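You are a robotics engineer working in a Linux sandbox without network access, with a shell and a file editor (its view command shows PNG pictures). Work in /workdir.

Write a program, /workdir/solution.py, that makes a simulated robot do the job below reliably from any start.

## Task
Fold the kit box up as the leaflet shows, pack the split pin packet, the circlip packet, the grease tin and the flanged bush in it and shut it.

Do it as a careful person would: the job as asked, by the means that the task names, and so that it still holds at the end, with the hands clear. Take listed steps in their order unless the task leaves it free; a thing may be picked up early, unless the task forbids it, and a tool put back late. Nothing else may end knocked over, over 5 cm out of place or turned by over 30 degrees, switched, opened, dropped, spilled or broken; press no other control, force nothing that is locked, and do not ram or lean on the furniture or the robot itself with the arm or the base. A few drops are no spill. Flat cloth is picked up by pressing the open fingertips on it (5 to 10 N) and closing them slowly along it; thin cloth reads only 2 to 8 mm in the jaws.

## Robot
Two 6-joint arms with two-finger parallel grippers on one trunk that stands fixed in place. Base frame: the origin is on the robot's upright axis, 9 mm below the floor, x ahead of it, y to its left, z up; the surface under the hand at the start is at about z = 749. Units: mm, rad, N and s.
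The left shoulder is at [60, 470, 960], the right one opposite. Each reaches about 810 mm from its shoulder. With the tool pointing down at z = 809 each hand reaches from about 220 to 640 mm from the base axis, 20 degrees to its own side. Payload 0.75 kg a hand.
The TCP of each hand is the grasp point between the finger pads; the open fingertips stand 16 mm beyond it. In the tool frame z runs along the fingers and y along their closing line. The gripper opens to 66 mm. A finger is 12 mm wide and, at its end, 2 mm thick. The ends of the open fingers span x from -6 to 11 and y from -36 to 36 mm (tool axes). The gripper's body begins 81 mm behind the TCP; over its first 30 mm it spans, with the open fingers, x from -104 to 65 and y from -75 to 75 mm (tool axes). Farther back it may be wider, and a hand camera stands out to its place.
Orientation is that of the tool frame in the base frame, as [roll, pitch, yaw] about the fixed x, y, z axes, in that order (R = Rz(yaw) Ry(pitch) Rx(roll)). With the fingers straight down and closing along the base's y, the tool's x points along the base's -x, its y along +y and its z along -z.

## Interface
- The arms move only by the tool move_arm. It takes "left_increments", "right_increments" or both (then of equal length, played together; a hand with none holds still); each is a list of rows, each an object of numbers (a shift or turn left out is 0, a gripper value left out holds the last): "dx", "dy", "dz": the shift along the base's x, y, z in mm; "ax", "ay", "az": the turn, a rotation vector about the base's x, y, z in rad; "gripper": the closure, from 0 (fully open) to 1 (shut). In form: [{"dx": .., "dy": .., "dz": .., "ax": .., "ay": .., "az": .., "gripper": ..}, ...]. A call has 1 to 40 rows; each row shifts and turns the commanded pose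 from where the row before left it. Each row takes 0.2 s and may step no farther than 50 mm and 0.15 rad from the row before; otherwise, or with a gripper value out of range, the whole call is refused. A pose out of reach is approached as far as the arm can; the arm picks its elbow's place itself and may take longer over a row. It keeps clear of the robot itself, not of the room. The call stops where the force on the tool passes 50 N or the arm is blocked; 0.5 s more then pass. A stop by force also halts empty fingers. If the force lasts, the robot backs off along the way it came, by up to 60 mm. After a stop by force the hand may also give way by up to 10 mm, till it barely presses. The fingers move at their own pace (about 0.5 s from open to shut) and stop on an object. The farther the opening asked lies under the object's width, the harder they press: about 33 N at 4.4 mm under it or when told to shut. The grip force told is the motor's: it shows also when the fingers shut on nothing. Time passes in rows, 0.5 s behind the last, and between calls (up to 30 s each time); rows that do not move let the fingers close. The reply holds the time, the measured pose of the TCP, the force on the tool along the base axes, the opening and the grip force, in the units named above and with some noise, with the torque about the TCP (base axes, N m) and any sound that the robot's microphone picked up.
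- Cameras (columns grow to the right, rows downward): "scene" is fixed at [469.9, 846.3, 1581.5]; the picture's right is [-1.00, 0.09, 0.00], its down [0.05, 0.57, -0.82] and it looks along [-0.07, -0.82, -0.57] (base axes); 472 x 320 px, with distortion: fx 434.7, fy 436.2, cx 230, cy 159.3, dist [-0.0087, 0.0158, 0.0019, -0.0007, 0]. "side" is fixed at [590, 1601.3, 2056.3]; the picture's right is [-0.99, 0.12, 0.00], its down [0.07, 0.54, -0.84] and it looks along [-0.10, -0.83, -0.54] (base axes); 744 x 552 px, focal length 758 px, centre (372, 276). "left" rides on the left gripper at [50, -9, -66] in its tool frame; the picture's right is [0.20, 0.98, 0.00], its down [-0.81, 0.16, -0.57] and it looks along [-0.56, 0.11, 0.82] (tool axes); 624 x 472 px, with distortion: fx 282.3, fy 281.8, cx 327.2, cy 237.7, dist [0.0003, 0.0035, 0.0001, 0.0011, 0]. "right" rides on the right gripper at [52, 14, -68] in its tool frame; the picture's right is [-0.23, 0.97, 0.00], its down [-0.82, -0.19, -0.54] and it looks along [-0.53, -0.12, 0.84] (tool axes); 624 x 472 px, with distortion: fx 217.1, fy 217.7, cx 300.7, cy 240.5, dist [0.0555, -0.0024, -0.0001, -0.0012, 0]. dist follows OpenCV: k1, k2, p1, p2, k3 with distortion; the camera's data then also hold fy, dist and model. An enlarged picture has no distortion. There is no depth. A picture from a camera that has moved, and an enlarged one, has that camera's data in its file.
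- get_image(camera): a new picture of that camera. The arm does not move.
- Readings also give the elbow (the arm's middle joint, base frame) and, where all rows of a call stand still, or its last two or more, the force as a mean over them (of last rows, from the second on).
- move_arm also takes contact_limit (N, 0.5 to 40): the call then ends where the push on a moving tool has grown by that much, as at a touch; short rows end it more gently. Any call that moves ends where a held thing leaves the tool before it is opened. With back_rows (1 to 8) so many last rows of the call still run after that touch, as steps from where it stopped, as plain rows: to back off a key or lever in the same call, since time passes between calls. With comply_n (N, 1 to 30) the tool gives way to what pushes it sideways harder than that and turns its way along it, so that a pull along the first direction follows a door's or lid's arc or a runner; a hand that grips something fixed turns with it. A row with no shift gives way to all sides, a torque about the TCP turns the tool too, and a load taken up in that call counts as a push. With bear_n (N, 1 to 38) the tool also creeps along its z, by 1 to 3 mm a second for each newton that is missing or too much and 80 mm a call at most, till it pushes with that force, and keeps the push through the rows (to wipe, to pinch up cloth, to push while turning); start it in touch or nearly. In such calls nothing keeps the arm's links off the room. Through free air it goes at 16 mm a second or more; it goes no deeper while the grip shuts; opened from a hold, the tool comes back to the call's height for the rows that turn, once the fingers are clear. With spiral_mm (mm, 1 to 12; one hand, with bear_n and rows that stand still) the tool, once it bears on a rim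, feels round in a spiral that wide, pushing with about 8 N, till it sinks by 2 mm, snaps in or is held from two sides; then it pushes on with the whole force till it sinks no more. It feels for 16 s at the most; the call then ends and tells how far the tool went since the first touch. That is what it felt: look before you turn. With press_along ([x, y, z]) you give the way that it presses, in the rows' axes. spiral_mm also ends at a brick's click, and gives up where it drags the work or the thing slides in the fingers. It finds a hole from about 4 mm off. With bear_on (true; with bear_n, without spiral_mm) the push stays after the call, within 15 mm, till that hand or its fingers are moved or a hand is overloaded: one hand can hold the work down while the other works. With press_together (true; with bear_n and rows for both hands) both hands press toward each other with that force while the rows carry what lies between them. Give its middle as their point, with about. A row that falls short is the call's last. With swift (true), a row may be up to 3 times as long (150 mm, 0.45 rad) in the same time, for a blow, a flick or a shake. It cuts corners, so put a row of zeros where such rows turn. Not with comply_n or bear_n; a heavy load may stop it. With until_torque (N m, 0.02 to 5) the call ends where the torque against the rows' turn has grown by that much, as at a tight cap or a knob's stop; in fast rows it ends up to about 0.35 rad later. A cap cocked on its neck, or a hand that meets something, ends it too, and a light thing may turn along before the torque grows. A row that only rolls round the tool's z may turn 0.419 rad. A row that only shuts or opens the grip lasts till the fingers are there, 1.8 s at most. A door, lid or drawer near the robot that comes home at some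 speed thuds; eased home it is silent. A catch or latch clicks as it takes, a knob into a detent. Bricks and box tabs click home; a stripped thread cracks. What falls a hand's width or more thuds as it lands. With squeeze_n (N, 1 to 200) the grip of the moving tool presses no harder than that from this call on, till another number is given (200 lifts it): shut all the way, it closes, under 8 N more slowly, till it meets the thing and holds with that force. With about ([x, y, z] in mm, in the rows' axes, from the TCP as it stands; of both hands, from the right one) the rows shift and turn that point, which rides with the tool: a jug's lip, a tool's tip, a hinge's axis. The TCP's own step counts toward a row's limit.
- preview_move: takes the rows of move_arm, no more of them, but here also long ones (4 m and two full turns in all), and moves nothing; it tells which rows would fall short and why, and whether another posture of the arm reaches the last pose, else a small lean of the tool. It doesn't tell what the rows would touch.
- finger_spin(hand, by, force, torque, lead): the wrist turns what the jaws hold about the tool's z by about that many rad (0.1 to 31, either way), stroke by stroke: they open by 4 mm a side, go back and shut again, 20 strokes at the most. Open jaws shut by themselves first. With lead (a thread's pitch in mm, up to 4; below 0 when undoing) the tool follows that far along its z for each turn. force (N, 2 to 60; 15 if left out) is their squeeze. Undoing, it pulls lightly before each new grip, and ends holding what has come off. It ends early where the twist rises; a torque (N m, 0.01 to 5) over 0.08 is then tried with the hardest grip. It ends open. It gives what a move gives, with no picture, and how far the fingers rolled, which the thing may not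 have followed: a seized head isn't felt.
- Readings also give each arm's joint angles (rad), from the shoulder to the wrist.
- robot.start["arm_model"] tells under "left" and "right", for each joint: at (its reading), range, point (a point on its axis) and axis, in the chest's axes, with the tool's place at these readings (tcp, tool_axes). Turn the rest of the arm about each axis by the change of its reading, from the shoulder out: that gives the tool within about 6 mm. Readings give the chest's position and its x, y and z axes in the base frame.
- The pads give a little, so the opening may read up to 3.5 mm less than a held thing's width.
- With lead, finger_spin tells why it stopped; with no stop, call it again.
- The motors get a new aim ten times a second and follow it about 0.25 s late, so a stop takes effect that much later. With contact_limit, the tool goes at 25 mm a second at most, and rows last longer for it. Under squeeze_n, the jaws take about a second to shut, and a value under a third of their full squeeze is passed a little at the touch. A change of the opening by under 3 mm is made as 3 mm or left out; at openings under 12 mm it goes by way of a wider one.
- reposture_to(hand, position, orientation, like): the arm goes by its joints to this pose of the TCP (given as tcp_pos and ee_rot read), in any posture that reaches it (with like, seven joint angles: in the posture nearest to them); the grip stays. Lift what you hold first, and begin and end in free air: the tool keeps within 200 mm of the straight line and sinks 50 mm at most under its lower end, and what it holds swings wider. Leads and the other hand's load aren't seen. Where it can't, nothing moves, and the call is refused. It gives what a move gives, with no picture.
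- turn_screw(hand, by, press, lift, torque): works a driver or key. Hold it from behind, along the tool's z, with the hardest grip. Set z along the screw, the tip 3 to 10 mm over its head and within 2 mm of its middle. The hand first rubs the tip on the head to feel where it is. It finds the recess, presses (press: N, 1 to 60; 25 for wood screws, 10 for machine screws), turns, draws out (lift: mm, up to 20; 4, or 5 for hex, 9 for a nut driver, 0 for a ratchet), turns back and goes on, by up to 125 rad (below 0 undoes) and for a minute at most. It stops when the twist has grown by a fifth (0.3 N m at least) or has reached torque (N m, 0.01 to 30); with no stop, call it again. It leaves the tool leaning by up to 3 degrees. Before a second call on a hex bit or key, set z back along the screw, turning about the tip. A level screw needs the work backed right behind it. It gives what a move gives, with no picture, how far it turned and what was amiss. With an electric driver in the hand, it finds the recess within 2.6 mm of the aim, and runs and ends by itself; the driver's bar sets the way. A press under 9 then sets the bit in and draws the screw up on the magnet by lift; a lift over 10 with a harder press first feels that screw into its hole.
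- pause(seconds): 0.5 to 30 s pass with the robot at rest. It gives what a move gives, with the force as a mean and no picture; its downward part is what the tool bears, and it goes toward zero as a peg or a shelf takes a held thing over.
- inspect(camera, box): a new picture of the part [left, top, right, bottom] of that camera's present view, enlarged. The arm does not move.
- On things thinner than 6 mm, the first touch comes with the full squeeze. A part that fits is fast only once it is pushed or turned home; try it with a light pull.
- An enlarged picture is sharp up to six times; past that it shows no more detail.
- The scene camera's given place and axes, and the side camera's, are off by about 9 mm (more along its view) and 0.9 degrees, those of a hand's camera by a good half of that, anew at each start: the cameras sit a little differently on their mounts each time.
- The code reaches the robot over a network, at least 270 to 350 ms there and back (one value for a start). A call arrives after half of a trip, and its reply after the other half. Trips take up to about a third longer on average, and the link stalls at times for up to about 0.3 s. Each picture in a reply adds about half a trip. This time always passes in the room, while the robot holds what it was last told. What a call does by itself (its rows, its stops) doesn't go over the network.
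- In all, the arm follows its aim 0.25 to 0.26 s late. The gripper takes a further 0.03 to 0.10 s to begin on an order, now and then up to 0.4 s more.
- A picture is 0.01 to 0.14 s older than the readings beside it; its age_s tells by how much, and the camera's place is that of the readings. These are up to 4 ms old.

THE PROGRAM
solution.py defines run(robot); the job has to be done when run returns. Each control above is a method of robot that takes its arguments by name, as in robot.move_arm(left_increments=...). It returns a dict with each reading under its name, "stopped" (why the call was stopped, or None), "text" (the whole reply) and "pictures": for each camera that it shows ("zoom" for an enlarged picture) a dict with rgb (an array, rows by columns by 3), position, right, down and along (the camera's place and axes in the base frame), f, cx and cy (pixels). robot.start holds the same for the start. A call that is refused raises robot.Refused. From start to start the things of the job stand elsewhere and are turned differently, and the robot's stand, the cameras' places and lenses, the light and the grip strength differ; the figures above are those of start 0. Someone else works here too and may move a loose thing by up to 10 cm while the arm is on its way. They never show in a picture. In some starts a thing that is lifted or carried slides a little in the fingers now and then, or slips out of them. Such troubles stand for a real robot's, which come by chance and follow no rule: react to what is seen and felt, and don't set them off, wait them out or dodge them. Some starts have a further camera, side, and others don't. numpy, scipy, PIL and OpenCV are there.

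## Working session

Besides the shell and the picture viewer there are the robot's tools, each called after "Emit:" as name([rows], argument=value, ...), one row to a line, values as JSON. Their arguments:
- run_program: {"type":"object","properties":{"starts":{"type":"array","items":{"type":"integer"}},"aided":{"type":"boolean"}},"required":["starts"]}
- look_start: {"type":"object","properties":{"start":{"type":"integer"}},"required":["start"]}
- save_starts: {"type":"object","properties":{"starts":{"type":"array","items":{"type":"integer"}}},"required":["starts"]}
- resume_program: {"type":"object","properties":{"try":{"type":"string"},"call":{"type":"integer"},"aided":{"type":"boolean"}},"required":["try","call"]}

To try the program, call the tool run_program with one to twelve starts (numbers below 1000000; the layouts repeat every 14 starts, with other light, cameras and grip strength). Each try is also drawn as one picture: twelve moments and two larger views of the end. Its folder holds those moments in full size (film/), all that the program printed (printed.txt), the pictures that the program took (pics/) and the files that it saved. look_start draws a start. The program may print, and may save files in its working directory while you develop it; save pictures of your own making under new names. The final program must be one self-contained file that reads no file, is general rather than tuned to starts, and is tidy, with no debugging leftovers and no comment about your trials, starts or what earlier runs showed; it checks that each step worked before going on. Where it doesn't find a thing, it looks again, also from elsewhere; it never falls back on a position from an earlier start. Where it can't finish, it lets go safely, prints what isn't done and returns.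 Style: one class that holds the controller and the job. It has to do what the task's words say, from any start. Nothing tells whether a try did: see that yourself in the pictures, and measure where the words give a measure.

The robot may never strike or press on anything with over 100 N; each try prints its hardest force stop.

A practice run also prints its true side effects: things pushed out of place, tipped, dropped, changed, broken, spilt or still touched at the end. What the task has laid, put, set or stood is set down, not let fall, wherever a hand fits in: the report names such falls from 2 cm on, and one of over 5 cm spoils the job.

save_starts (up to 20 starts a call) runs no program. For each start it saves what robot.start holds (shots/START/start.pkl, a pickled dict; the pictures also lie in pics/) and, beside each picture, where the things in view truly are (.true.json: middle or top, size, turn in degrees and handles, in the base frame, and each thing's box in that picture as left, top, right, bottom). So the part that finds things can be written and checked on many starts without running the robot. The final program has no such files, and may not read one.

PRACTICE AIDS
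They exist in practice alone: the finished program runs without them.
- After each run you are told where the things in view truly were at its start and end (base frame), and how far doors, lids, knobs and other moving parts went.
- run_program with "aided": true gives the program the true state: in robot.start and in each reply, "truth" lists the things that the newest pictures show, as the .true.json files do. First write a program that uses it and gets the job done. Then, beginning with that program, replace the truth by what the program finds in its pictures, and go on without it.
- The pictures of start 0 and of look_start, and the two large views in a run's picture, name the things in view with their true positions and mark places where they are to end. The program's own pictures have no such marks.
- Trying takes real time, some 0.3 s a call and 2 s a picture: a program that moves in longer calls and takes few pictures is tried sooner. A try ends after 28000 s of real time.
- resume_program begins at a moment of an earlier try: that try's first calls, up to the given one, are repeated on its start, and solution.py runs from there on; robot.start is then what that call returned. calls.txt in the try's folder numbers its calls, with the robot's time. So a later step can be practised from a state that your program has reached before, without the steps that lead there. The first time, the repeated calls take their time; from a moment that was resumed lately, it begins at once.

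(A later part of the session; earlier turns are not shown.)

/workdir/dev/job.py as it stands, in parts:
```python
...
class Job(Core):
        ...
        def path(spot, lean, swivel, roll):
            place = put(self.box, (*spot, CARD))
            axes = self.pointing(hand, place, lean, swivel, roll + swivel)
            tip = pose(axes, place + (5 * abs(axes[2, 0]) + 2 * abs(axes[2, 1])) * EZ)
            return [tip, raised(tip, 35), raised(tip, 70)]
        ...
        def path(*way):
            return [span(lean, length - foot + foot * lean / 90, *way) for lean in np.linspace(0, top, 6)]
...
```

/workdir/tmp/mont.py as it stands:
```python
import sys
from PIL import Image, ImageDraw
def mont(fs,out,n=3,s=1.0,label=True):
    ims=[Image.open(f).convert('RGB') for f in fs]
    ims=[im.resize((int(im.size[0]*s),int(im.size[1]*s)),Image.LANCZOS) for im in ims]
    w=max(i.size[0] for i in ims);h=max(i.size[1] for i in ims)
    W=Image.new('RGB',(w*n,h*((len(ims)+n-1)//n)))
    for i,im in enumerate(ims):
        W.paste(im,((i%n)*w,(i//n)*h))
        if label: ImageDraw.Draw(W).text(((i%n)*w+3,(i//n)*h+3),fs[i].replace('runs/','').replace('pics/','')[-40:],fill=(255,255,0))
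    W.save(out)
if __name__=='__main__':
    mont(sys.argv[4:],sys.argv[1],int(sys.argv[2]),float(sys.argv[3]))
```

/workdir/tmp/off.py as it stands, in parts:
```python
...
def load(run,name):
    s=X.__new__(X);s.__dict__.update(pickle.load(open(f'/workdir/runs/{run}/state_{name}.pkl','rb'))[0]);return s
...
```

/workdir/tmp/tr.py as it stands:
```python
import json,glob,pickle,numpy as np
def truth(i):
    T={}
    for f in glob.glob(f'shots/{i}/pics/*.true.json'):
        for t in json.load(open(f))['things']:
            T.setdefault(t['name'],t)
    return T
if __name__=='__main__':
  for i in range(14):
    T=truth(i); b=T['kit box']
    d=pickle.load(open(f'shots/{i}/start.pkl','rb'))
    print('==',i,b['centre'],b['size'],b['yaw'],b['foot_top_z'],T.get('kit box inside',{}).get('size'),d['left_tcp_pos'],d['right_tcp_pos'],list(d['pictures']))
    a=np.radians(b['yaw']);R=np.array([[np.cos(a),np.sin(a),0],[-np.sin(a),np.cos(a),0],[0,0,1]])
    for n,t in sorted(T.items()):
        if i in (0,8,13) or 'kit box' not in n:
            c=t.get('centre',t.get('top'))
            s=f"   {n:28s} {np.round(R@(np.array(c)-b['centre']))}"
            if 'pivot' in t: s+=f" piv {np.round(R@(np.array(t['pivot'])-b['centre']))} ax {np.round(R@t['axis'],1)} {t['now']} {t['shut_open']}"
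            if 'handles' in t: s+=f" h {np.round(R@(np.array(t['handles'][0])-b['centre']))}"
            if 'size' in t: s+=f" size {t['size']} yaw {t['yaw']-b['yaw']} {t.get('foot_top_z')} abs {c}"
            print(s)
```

```bash
cd /workdir && python3 - <<'E'
import sys;sys.path.insert(0,'tmp')
from tr import *
for i in (0,14,2002,4004,6006,7,21,1001,3003,5005,10,24):
    T=truth(i);d=pickle.load(open(f'shots/{i}/start.pkl','rb'))
    print(i,T['kit box']['centre'],T['kit box']['yaw'],T['kit box']['size'],[(n[:3],[int(v) for v in t['centre'][:2]+t['size']]) for n,t in sorted(T.items()) if 'kit box' not in n][:3],np.round(d['pictures']['scene']['position']),d['pictures']['scene']['rgb'].shape[:2],d['pictures']['right']['rgb'].shape[:2],round(d['pictures']['right']['f']))
E
python3 tmp/mont.py tmp/m.png 4 0.9 $(for i in 14 2002 4004 6006 21 1001 3003 5005; do echo shots/$i/pics/000_scene.png; done)
```

```text
0 [269.0, -138.0, 750.0] -136.0 [203.0, 143.0, 3.0] [('cir', [510, -68, 51, 43, 17]), ('fla', [419, 29, 44, 44, 19]), ('gre', [493, 52, 51, 51, 17])] [ 470.  846. 1582.] (320, 472) (472, 624) 217
14 [269.0, -138.0, 750.0] -136.0 [203.0, 143.0, 3.0] [('cir', [510, -68, 51, 43, 17]), ('fla', [419, 29, 44, 44, 19]), ('gre', [493, 52, 51, 51, 17])] [ 836.  542. 1772.] (320, 472) (472, 624) 241
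2002 [269.0, -138.0, 750.0] -136.0 [203.0, 143.0, 3.0] [('cir', [510, -68, 51, 43, 17]), ('fla', [419, 29, 44, 44, 19]), ('gre', [493, 52, 51, 51, 17])] [ 706.  372. 1484.] (320, 472) (472, 624) 248
4004 [269.0, -138.0, 750.0] -136.0 [203.0, 143.0, 3.0] [('cir', [510, -68, 51, 43, 17]), ('fla', [419, 29, 44, 44, 19]), ('gre', [493, 52, 51, 51, 17])] [ 750.  455. 1886.] (320, 472) (472, 624) 269
6006 [269.0, -138.0, 750.0] -136.0 [203.0, 143.0, 3.0] [('cir', [510, -68, 51, 43, 17]), ('fla', [419, 29, 44, 44, 19]), ('gre', [493, 52, 51, 51, 17])] [ 610.  388. 1528.] (320, 472) (472, 624) 250
7 [355.0, -266.0, 735.0] -106.0 [203.0, 143.0, 3.0] [('cir', [422, -54, 54, 45, 17]), ('fla', [318, -21, 42, 42, 19]), ('gre', [350, 63, 50, 50, 17])] [ 975.  108. 1500.] (320, 472) (472, 624) 262
21 [355.0, -266.0, 735.0] -106.0 [203.0, 143.0, 3.0] [('cir', [422, -54, 54, 45, 17]), ('fla', [318, -21, 42, 42, 19]), ('gre', [350, 63, 50, 50, 17])] [ 314.  484. 1491.] (320, 472) (472, 624) 235
1001 [355.0, -266.0, 735.0] -106.0 [203.0, 143.0, 3.0] [('cir', [422, -54, 54, 45, 17]), ('fla', [318, -21, 42, 42, 19]), ('gre', [350, 63, 50, 50, 17])] [ 337.  538. 1416.] (320, 472) (472, 624) 247
3003 [355.0, -266.0, 735.0] -106.0 [203.0, 143.0, 3.0] [('cir', [422, -54, 54, 45, 17]), ('fla', [318, -21, 42, 42, 19]), ('gre', [349, 63, 50, 50, 17])] [ 272.  496. 1471.] (320, 472) (472, 624) 229
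5005 [355.0, -266.0, 735.0] -106.0 [203.0, 143.0, 3.0] [('cir', [422, -54, 54, 45, 17]), ('fla', [318, -21, 42, 42, 19]), ('gre', [350, 63, 50, 50, 17])] [ 913.  471. 1810.] (320, 472) (472, 624) 257
10 [372.0, -288.0, 734.0] -97.0 [203.0, 143.0, 3.0] [('cir', [419, -6, 53, 45, 19]), ('fla', [297, 26, 41, 41, 19]), ('gre', [335, 110, 50, 50, 17])] [1018.  736. 2142.] (320, 472) (472, 624) 246
24 [372.0, -288.0, 734.0] -97.0 [203.0, 143.0, 3.0] [('cir', [419, -6, 53, 45, 19]), ('fla', [297, 26, 41, 41, 19]), ('gre', [335, 110, 50, 50, 17])] [ 843. -532. 1692.] (320, 472) (472, 624) 280
```

View /workdir/tmp/m.png

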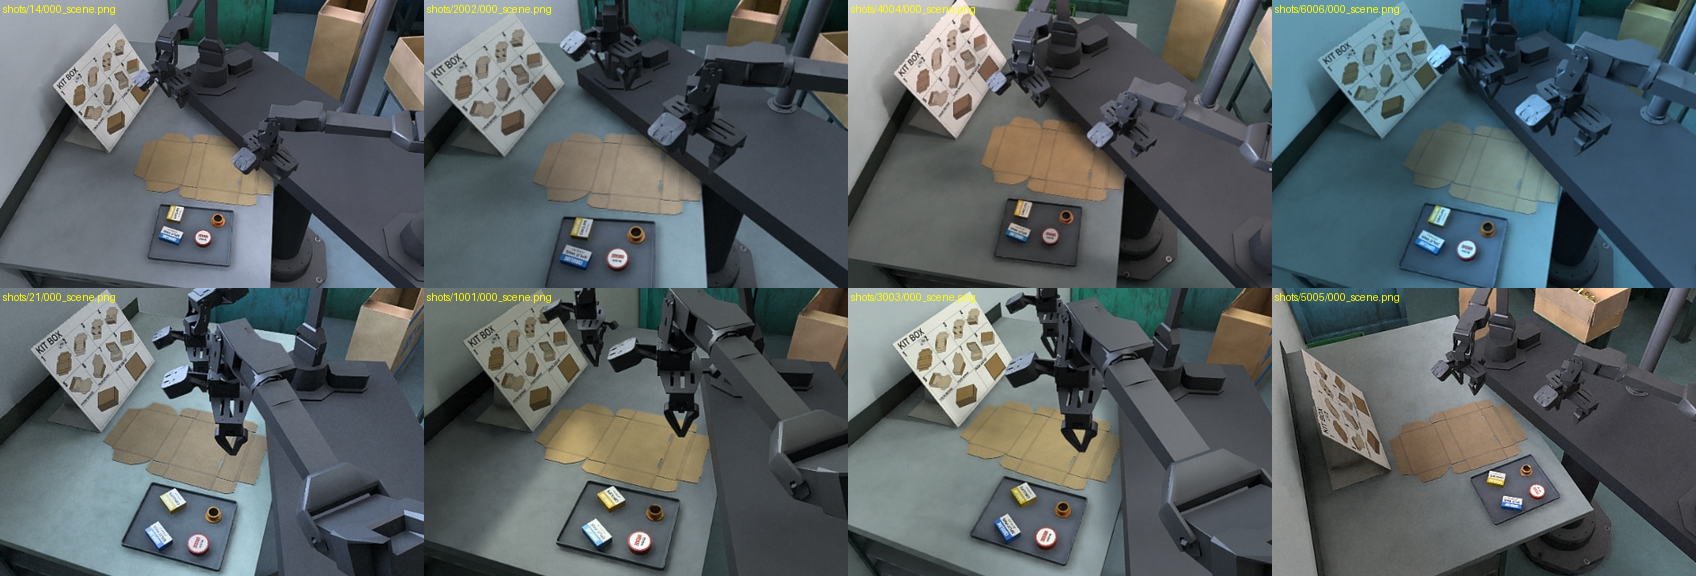

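```bash
cd /workdir && wc -l dev/*.py && ls runs | tail -5
```

```text
  568 dev/core.py
   70 dev/dbg.py
   67 dev/flat.py
  534 dev/job.py
   57 dev/kin.py
 1296 total
068_start2
069_start2
070_start2
071_start2
072_start2
```

```bash
cd /workdir && sed -n 1,330p dev/core.py
```

```text
import itertools
import re

import cv2
import numpy as np
from scipy.ndimage import map_coordinates
from scipy.optimize import least_squares
from scipy.spatial import ConvexHull
from scipy.spatial.transform import Rotation

inv, norm, rad, deg = np.linalg.inv, np.linalg.norm, np.radians, np.degrees
EX, EY, EZ = np.eye(3)


def rx(a):
    c, s = np.cos(a), np.sin(a)
    return np.array([[1, 0, 0], [0, c, -s], [0, s, c]])


def ry(a):
    c, s = np.cos(a), np.sin(a)
    return np.array([[c, 0, s], [0, 1, 0], [-s, 0, c]])


def rz(a):
    c, s = np.cos(a), np.sin(a)
    return np.array([[c, -s, 0], [s, c, 0], [0, 0, 1]])


def turn(vector):
    return cv2.Rodrigues(np.array(vector, float))[0]


def turn_of(matrix):
    return Rotation.from_matrix(matrix).as_rotvec()


def pose(rotation=None, place=(0, 0, 0)):
    frame = np.eye(4)
    frame[:3, 3] = place
    if rotation is not None:
        frame[:3, :3] = rotation
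    return frame


def put(frame, points):
    return np.asarray(points, float) @ frame[:3, :3].T + frame[:3, 3]


def unit(vector):
    vector = np.asarray(vector, float)
    return vector / np.maximum(norm(vector, axis=-1, keepdims=True), 1e-9)


def blend(first, second, share):
    swing = turn(share * turn_of(second[:3, :3] @ first[:3, :3].T))
    return pose(swing @ first[:3, :3], first[:3, 3] + share * (second[:3, 3] - first[:3, 3]))


def lattice(spans, step):
    axes = [np.linspace(low, high, int(np.ceil((high - low) / step)) + 1) for low, high in spans]
    return np.stack(np.meshgrid(*axes, indexing='ij'), -1).reshape(-1, len(spans))


def sample(image, pixels):
    return map_coordinates(image, [pixels[..., 1], pixels[..., 0]], order=1, mode='constant')


# The arms. Joint angles are mirrored for the left arm so that both share one model.
HANDS = {'left': -1, 'right': 1}
OTHER = {'left': 'right', 'right': 'left'}
UPPER_ARM, FOREARM, HAND = np.array([59.55, 0, 300]), 300.0, 199.8
LOW = np.array([-3.05, -1.81, 0.25, -3.05, -1.83, -3.05])
HIGH = np.array([3.05, 1.22, 3.10, 3.05, 2.19, 3.05])
GIVE = np.array([18, 4, 4, 40, 15, 40]) * 1e-3      # rad per N m
TIP = pose(place=(4.2, 0, 16))                         # the fingertips in the tool frame
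OPEN = 66.0
FINGER = np.array([(x, y, z) for z, xs, ys in (
    (16, (-2, 10), (0, 2)), (-32, (-18, 21), (3, 22)), (-50, (-25, 29), (5, 26)),
    (-62, (-25, 27), (5, 26)), (-80, (-20, 15), (5, 26))) for x in xs for y in ys], float)
FINGER_FACES = np.unique(ConvexHull(FINGER).equations.round(3), axis=0)
BLOCKS = np.array([((-38, 32), (-75, 75), (-112, -81)), ((-106, -30), (-25, 25), (-135, -84)),
                   ((-32, 32), (-38, 38), (-225, -110)), ((36, 68), (-32, 32), (-92, -56))], float)
BALL = 34 * np.r_[np.eye(3), -np.eye(3), unit(list(itertools.product((1, -1), repeat=3)))]
SHELL = np.concatenate([lattice(block, 30) for block in BLOCKS])

# The blank, in its own frame: x to the right, y toward the lid, z up from the bench.
# Each panel: its parent, a point on its crease, the crease's axis and its outline.
CARD = 3.0


def both_halves(half):
    return half + [(-x, y) for x, y in reversed(half)]


PANELS = {
    'floor': (None, None, None, both_halves([(101.5, -71.5), (101.5, 71.5)])),
    'front': ('floor', (0, -71.5), -EX, both_halves([(103, -120.7), (103, -77.5), (101.5, -71.5)])),
    'top': ('front', (0, -120.7), -EX, both_halves([(99, -127.7), (99, -120.7)])),
    'inner': ('top', (0, -127.7), -EX, both_halves(
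        [(39, -174.8), (41, -177.7), (71, -177.7), (73, -174.8), (96.4, -174.8), (99, -127.7)])),
    'back': ('floor', (0, 71.5), EX, both_halves([(101.3, 71.5), (101.3, 120.7)])),
    'lid': ('back', (0, 120.7), EX, both_halves([(97, 120.7), (97, 254.2)])),
    'flap': ('lid', (0, 254.2), EX, both_halves([(92.4, 254.2), (80.3, 294.3)])),
}
for _s in (1, -1):
    for _name, _parent, _point, _axis, _outline in (
            ('side', 'floor', (101.5, 0), -_s * EY,
             [(101.5, -68.2), (150.7, -68.2), (150.7, 68.2), (101.5, 68.2)]),
            ('front ear', ('side', _s), (126.7, -68.2), -EX,
             [(104.5, -128.4), (138.8, -128.4), (148.7, -108.3), (148.7, -68.2), (104.5, -68.2)]),
            ('back ear', ('side', _s), (126.7, 68.2), EX,
             [(104.5, 68.2), (148.7, 68.2), (148.7, 104.3), (138.8, 124.5), (104.5, 124.5)]),
            ('wing', 'lid', (97, 187), -_s * EY,
             [(97, 126.8), (104.2, 128), (113.4, 133.7), (122.6, 144.1), (130.6, 157.1),
              (137.8, 171.3), (137.8, 231.2), (97, 247.3)])):
        PANELS[_name, _s] = (_parent, (_s * _point[0], _point[1]), _axis,
                             [(_s * x, y) for x, y in _outline][::_s])
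CREASES = [name for name in PANELS if name != 'floor']


class Core:
    """Controller."""
    squeeze = 200

    def __init__(self, robot):
        self.robot = robot
        self.now = robot.start
        chest = np.array(robot.start['chest position'])
        self.shoulder = {h: chest + robot.start['arm_model'][h]['point'][1] for h in HANDS}
        self.zero = {h: np.zeros(6) for h in HANDS}          # true joint angles less the readings
        self.mount = {}                                      # each hand camera in its tool frame
        self.aim = {h: self.reading(h) for h in HANDS}       # the commanded pose, as summed up here
        self.drift = {h: np.zeros(6) for h in HANDS}         # the way each joint last moved
        self.push = {h: np.zeros(3) for h in HANDS}
        self.width = {h: self.now[h + '_gripper_width'] for h in HANDS}
        self.goal = {h: self.joints(h) for h in HANDS}
        self.lag, self.lag_spread = {}, {}
        for hand in HANDS:
            self.lag[hand] = np.r_[0, 0, 8, 0, 0, 0, 2.5, 2, 6, 1.5, 3, 4, 2, 4, 2, 1.4, np.zeros(6)]
            spread = np.r_[3, 3, 4, 15, 15, 8, .5, .5, 5, 1, 2, 2, 1, 2, 1, .4, np.ones(6)]
            self.lag_spread[hand] = np.diag(spread ** 2)
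            self.mount[hand] = inv(self.reading(hand)) @ self.lens_pose(robot.start['pictures'][hand])
        self.fixed = {name: self.lens_pose(shot) for name, shot in robot.start['pictures'].items()
                      if name not in HANDS}
        self.lens = {name: {k: v for k, v in shot.items() if k != 'rgb'}
                     for name, shot in robot.start['pictures'].items()}
        self.box = None
        self.fold = dict.fromkeys(CREASES, 0.0)

    # ------------------------------------------------------------------ kinematics

    def chain(self, hand, q):
        """The joints' axes, a point on each axis, and the tool frame."""
        waist = rz(q[0])
        elbow = self.shoulder[hand] + waist @ ry(q[1]) @ UPPER_ARM
        fore = waist @ ry(q[1] + q[2]) @ rz(q[3])
        wrist = elbow + FOREARM * fore[:, 2]
        tool = fore @ ry(q[4]) @ rz(q[5])
        axes = np.array([EZ, waist[:, 1], waist[:, 1], fore[:, 2], fore[:, 1], tool[:, 2]])
        points = np.array([self.shoulder[hand]] * 2 + [elbow] + [wrist] * 3)
        return axes, points, pose(tool, wrist + HAND * tool[:, 2])

    def solve(self, hand, tool, near):
        """The joint angles nearest to `near` for a tool frame; out of reach, the stretched arm."""
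        wrist = tool[:3, 3] - HAND * tool[:3, 2] - self.shoulder[hand]
        upper, crank = norm(UPPER_ARM), np.arctan2(UPPER_ARM[0], UPPER_ARM[2])
        bend = np.arccos(np.clip((wrist @ wrist - upper ** 2 - FOREARM ** 2) / (2 * upper * FOREARM), -1, 1))
        lean = (np.arctan2(np.hypot(*wrist[:2]), wrist[2])
                - np.arctan2(FOREARM * np.sin(bend), upper + FOREARM * np.cos(bend)))
        waist = np.arctan2(wrist[1], wrist[0])
        m = (rz(waist) @ ry(lean + bend)).T @ tool[:3, :3]
        q = np.array([waist, lean - crank, bend + crank, np.arctan2(m[1, 2], m[0, 2]),
                      np.arccos(np.clip(m[2, 2], -1, 1)), np.arctan2(m[2, 1], -m[2, 0])])
        if near is None:
            return q
        flipped = q + [0, 0, 0, np.pi, -2 * q[4], np.pi]
        options = [near + (x - near + np.pi) % (2 * np.pi) - np.pi for x in (q, flipped)]
        return min(options, key=lambda x: np.abs(x - near).sum())

    def reading(self, hand):
        return pose(Rotation.from_euler('xyz', self.now[hand + '_ee_rot']).as_matrix(),
                    self.now[hand + '_tcp_pos'])

    def joints(self, hand):
        s = HANDS[hand]
        told = np.delete(self.now[hand + '_joint angles'], 2) * [s, 1, 1, s, 1, s]
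        tool = self.reading(hand)
        axes, points, model = self.chain(hand, told)
        miss = np.r_[(tool[:3, 3] - model[:3, 3]) / .1, turn_of(tool[:3, :3] @ model[:3, :3].T) / 1e-3]
        slope = np.r_[np.cross(axes, model[:3, 3] - points).T / .1, axes.T / 1e-3]
        return told + np.linalg.solve(slope.T @ slope + np.eye(6) / 7e-4 ** 2, slope.T @ miss)

    def tip_at(self, hand, q):
        return self.chain(hand, q + self.zero[hand])[2] @ TIP

    def joints_for(self, hand, tip, near):
        zero = self.zero[hand]
        return self.solve(hand, tip @ inv(TIP), None if near is None else near + zero) - zero

    def tip(self, hand):
        """Where the fingertips truly are."""
        return self.tip_at(hand, self.joints(hand))

    def wanted(self, hand):
        """Where the fingertips were last sent."""
        return self.tip_at(hand, self.goal[hand])

    # ------------------------------------------------------------------ motion

    def lag_terms(self, hand, q, drift, relief=0):
        """Maps the lag model (aim offset, sag, friction, local rest) to each joint's lag in rad."""
        axes, points, tool = self.chain(hand, q)
        weights = ((1, .79, .27 * points[1] + .73 * points[2]), (2, .73, .37 * points[2] + .63 * points[3]),
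                   (5, .96, put(tool, (-15, 0, -106))))
        load = np.zeros(6)
        for last, mass, place in weights:
            load[:last + 1] += (np.cross(place - points, -9.81e-3 * mass * EZ) * axes).sum(1)[:last + 1]
        slope = np.r_[np.cross(axes, tool[:3, 3] - points).T * 1e-3, axes.T * .2]
        offset = np.linalg.solve(slope.T @ slope + 1e-4 * np.eye(6), slope.T) * [1, 1, 1, .2, .2, .2]
        return 1e-3 * np.c_[offset, np.diag(load)[:, [1, 2, 4]], -np.diag(drift),
                            -np.eye(6)[1] * drift * np.abs(load - relief), np.eye(6)]

    def learn_lag(self, hand, travel):
        """Kalman update of the lag model from an arm at rest in free air."""
        q = self.joints(hand)
        terms = self.lag_terms(hand, q, self.drift[hand])
        axes, points, tool = self.chain(hand, q)
        slope = np.r_[np.cross(axes, tool[:3, 3] - points).T / .6, axes.T / 4e-3]
        miss = slope @ (q - self.solve(hand, self.aim[hand], q) - terms @ self.lag[hand])
        terms = slope @ terms
        spread = self.lag_spread[hand]
        spread[-6:, -6:] += np.diag([1, 2, 3, 2, 2, 2]) ** 2 * min(1, .1 + 3 * travel)
        gain = spread @ terms.T @ inv(terms @ spread @ terms.T + np.eye(6))
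        self.lag[hand] = self.lag[hand] + gain @ miss
        self.lag_spread[hand] = spread - gain @ terms @ spread

    def row(self, hand, q, push, width):
        """The rows that bring the joints to q, with the fingertips pushing as asked."""
        self.drift[hand] = np.clip(self.drift[hand] + (q - self.goal[hand]) / 8e-4, -1, 1)
        self.goal[hand], self.push[hand], self.width[hand] = q, push, width
        axes, points, tool = self.chain(hand, q)
        torque = np.cross(axes, (tool @ TIP)[:3, 3] - points) @ push * 1e-3
        order = q - self.lag_terms(hand, q, self.drift[hand], torque) @ self.lag[hand] + GIVE * torque
        aim, last = self.chain(hand, order)[2], self.aim[hand]
        self.aim[hand] = aim
        step = np.r_[aim[:3, 3] - last[:3, 3], turn_of(aim[:3, :3] @ last[:3, :3].T)]
        row = dict(zip(('dx', 'dy', 'dz', 'ax', 'ay', 'az'), step.tolist()))
        return dict(row, gripper=float(np.clip(1 - width / OPEN, 0, 1)))

    def play(self, tracks, free=True):
        """Plays one list of (joints, push, width) for each hand, a row for each entry."""
        before, length, done = dict(self.goal), max(map(len, tracks.values())), 0
        while done < length:
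            count = -(-(length - done) // -(-(length - done) // 40))
            rows = {hand + '_increments': [self.row(hand, *track[min(done + k, len(track) - 1)]) for k in range(count)]
                    for hand, track in tracks.items()}
            self.now = self.robot.move_arm(**rows, squeeze_n=self.squeeze)
            fault = self.now['stopped'] or next((key for key in self.now if 'out of reach' in key), None)
            if fault:
                for hand in tracks:
                    self.resume(hand)
                slip = re.search(r'row (\d+).*left the tool', fault)
                if not slip:
                    raise RuntimeError(f'a move fell short ({fault})')
                print('  slip stop', slip[1])
                count = int(slip[1]) - (done + int(slip[1]) == length)
            done += count
        for hand in tracks:
            if free and norm(self.push[hand]) < .01:
                self.learn_lag(hand, np.abs(self.goal[hand] - before[hand]).max())

    def resume(self, hand):
        """After a stop the commanded pose is unknown: take it up again from the readings."""
        self.row(hand, self.joints(hand), np.zeros(3), self.width[hand])
        self.lag_spread[hand][:6, :6] += np.diag([6, 6, 6, 20, 20, 20]) ** 2

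    def track(self, hand, tips, speed, push=None, width=None):
        """Rows through the fingertip poses, eased in and out; push and width change on the way."""
        rate, last = min(.55, speed / 60), self.wanted(hand)
        postures, places, times = [self.goal[hand]], [-1], [0]
        for index, tip in enumerate(tips):
            length, angle = norm(tip[:3, 3] - last[:3, 3]), norm(turn_of(tip[:3, :3] @ last[:3, :3].T))
            count = int(max(length / 8, angle / .03)) + 1
            for share in np.arange(1, count + 1) / count:
                q = self.joints_for(hand, blend(last, tip, share), postures[-1])
                times.append(times[-1] + max(length / count / speed, angle / count / rate,
                                             np.abs(q - postures[-1]).max() / rate / 1.2, 1e-3))
                postures.append(q)
                places.append(index - 1 + share)
            last = tip
        postures = np.array(postures)
        if (postures[1:] < LOW).any() or (postures[1:] > HIGH).any():
            raise RuntimeError(f'the {hand} hand cannot reach')
        count = int(np.ceil(times[-1] / .2)) + 2
        pace = np.minimum(1, np.minimum(np.arange(1, count + 1) / 2, np.arange(count, 0, -1) / 3))
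        pushes = np.vstack([self.push[hand], self.push[hand] if push is None else push])
        widths = np.atleast_1d(self.width[hand] if width is None else width)
        rows = []
        for share in np.cumsum(pace) / pace.sum():
            place = np.interp(share * times[-1], times, places)
            stage = share if len(pushes) == 2 else place + 1
            rows.append((np.array([np.interp(share * times[-1], times, column) for column in postures.T]),
                         np.array([np.interp(stage, np.arange(len(pushes)), column) for column in pushes.T]),
                         np.interp(place, np.arange(len(widths)), widths)))
        return rows

    def move(self, hand, *tips, speed=100, push=None, width=None, free=True):
        self.play({hand: self.track(hand, tips or [self.wanted(hand)], speed, push, width)}, free)

    def settle(self, hand, within=1.0):
        for _ in range(3):
            if norm(self.tip(hand)[:3, 3] - self.wanted(hand)[:3, 3]) < within:
                break
            goal, self.goal[hand] = self.goal[hand], self.joints(hand)
            self.play({hand: [(goal, self.push[hand], self.width[hand])]})

    def swing(self, hand, q, width=None):
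        """Goes through free air by the joints."""
        start = self.goal[hand]
        tips = [self.tip_at(hand, start + share * (q - start)) for share in np.linspace(0, 1, 13)[1:]]
        self.move(hand, *tips, speed=170, width=width)

    # ------------------------------------------------------------------ cameras

    @staticmethod
    def lens_pose(shot):
        u, _, v = np.linalg.svd(np.c_[shot['right'], shot['down'], shot['along']])
        return pose(u @ v, shot['position'])
```

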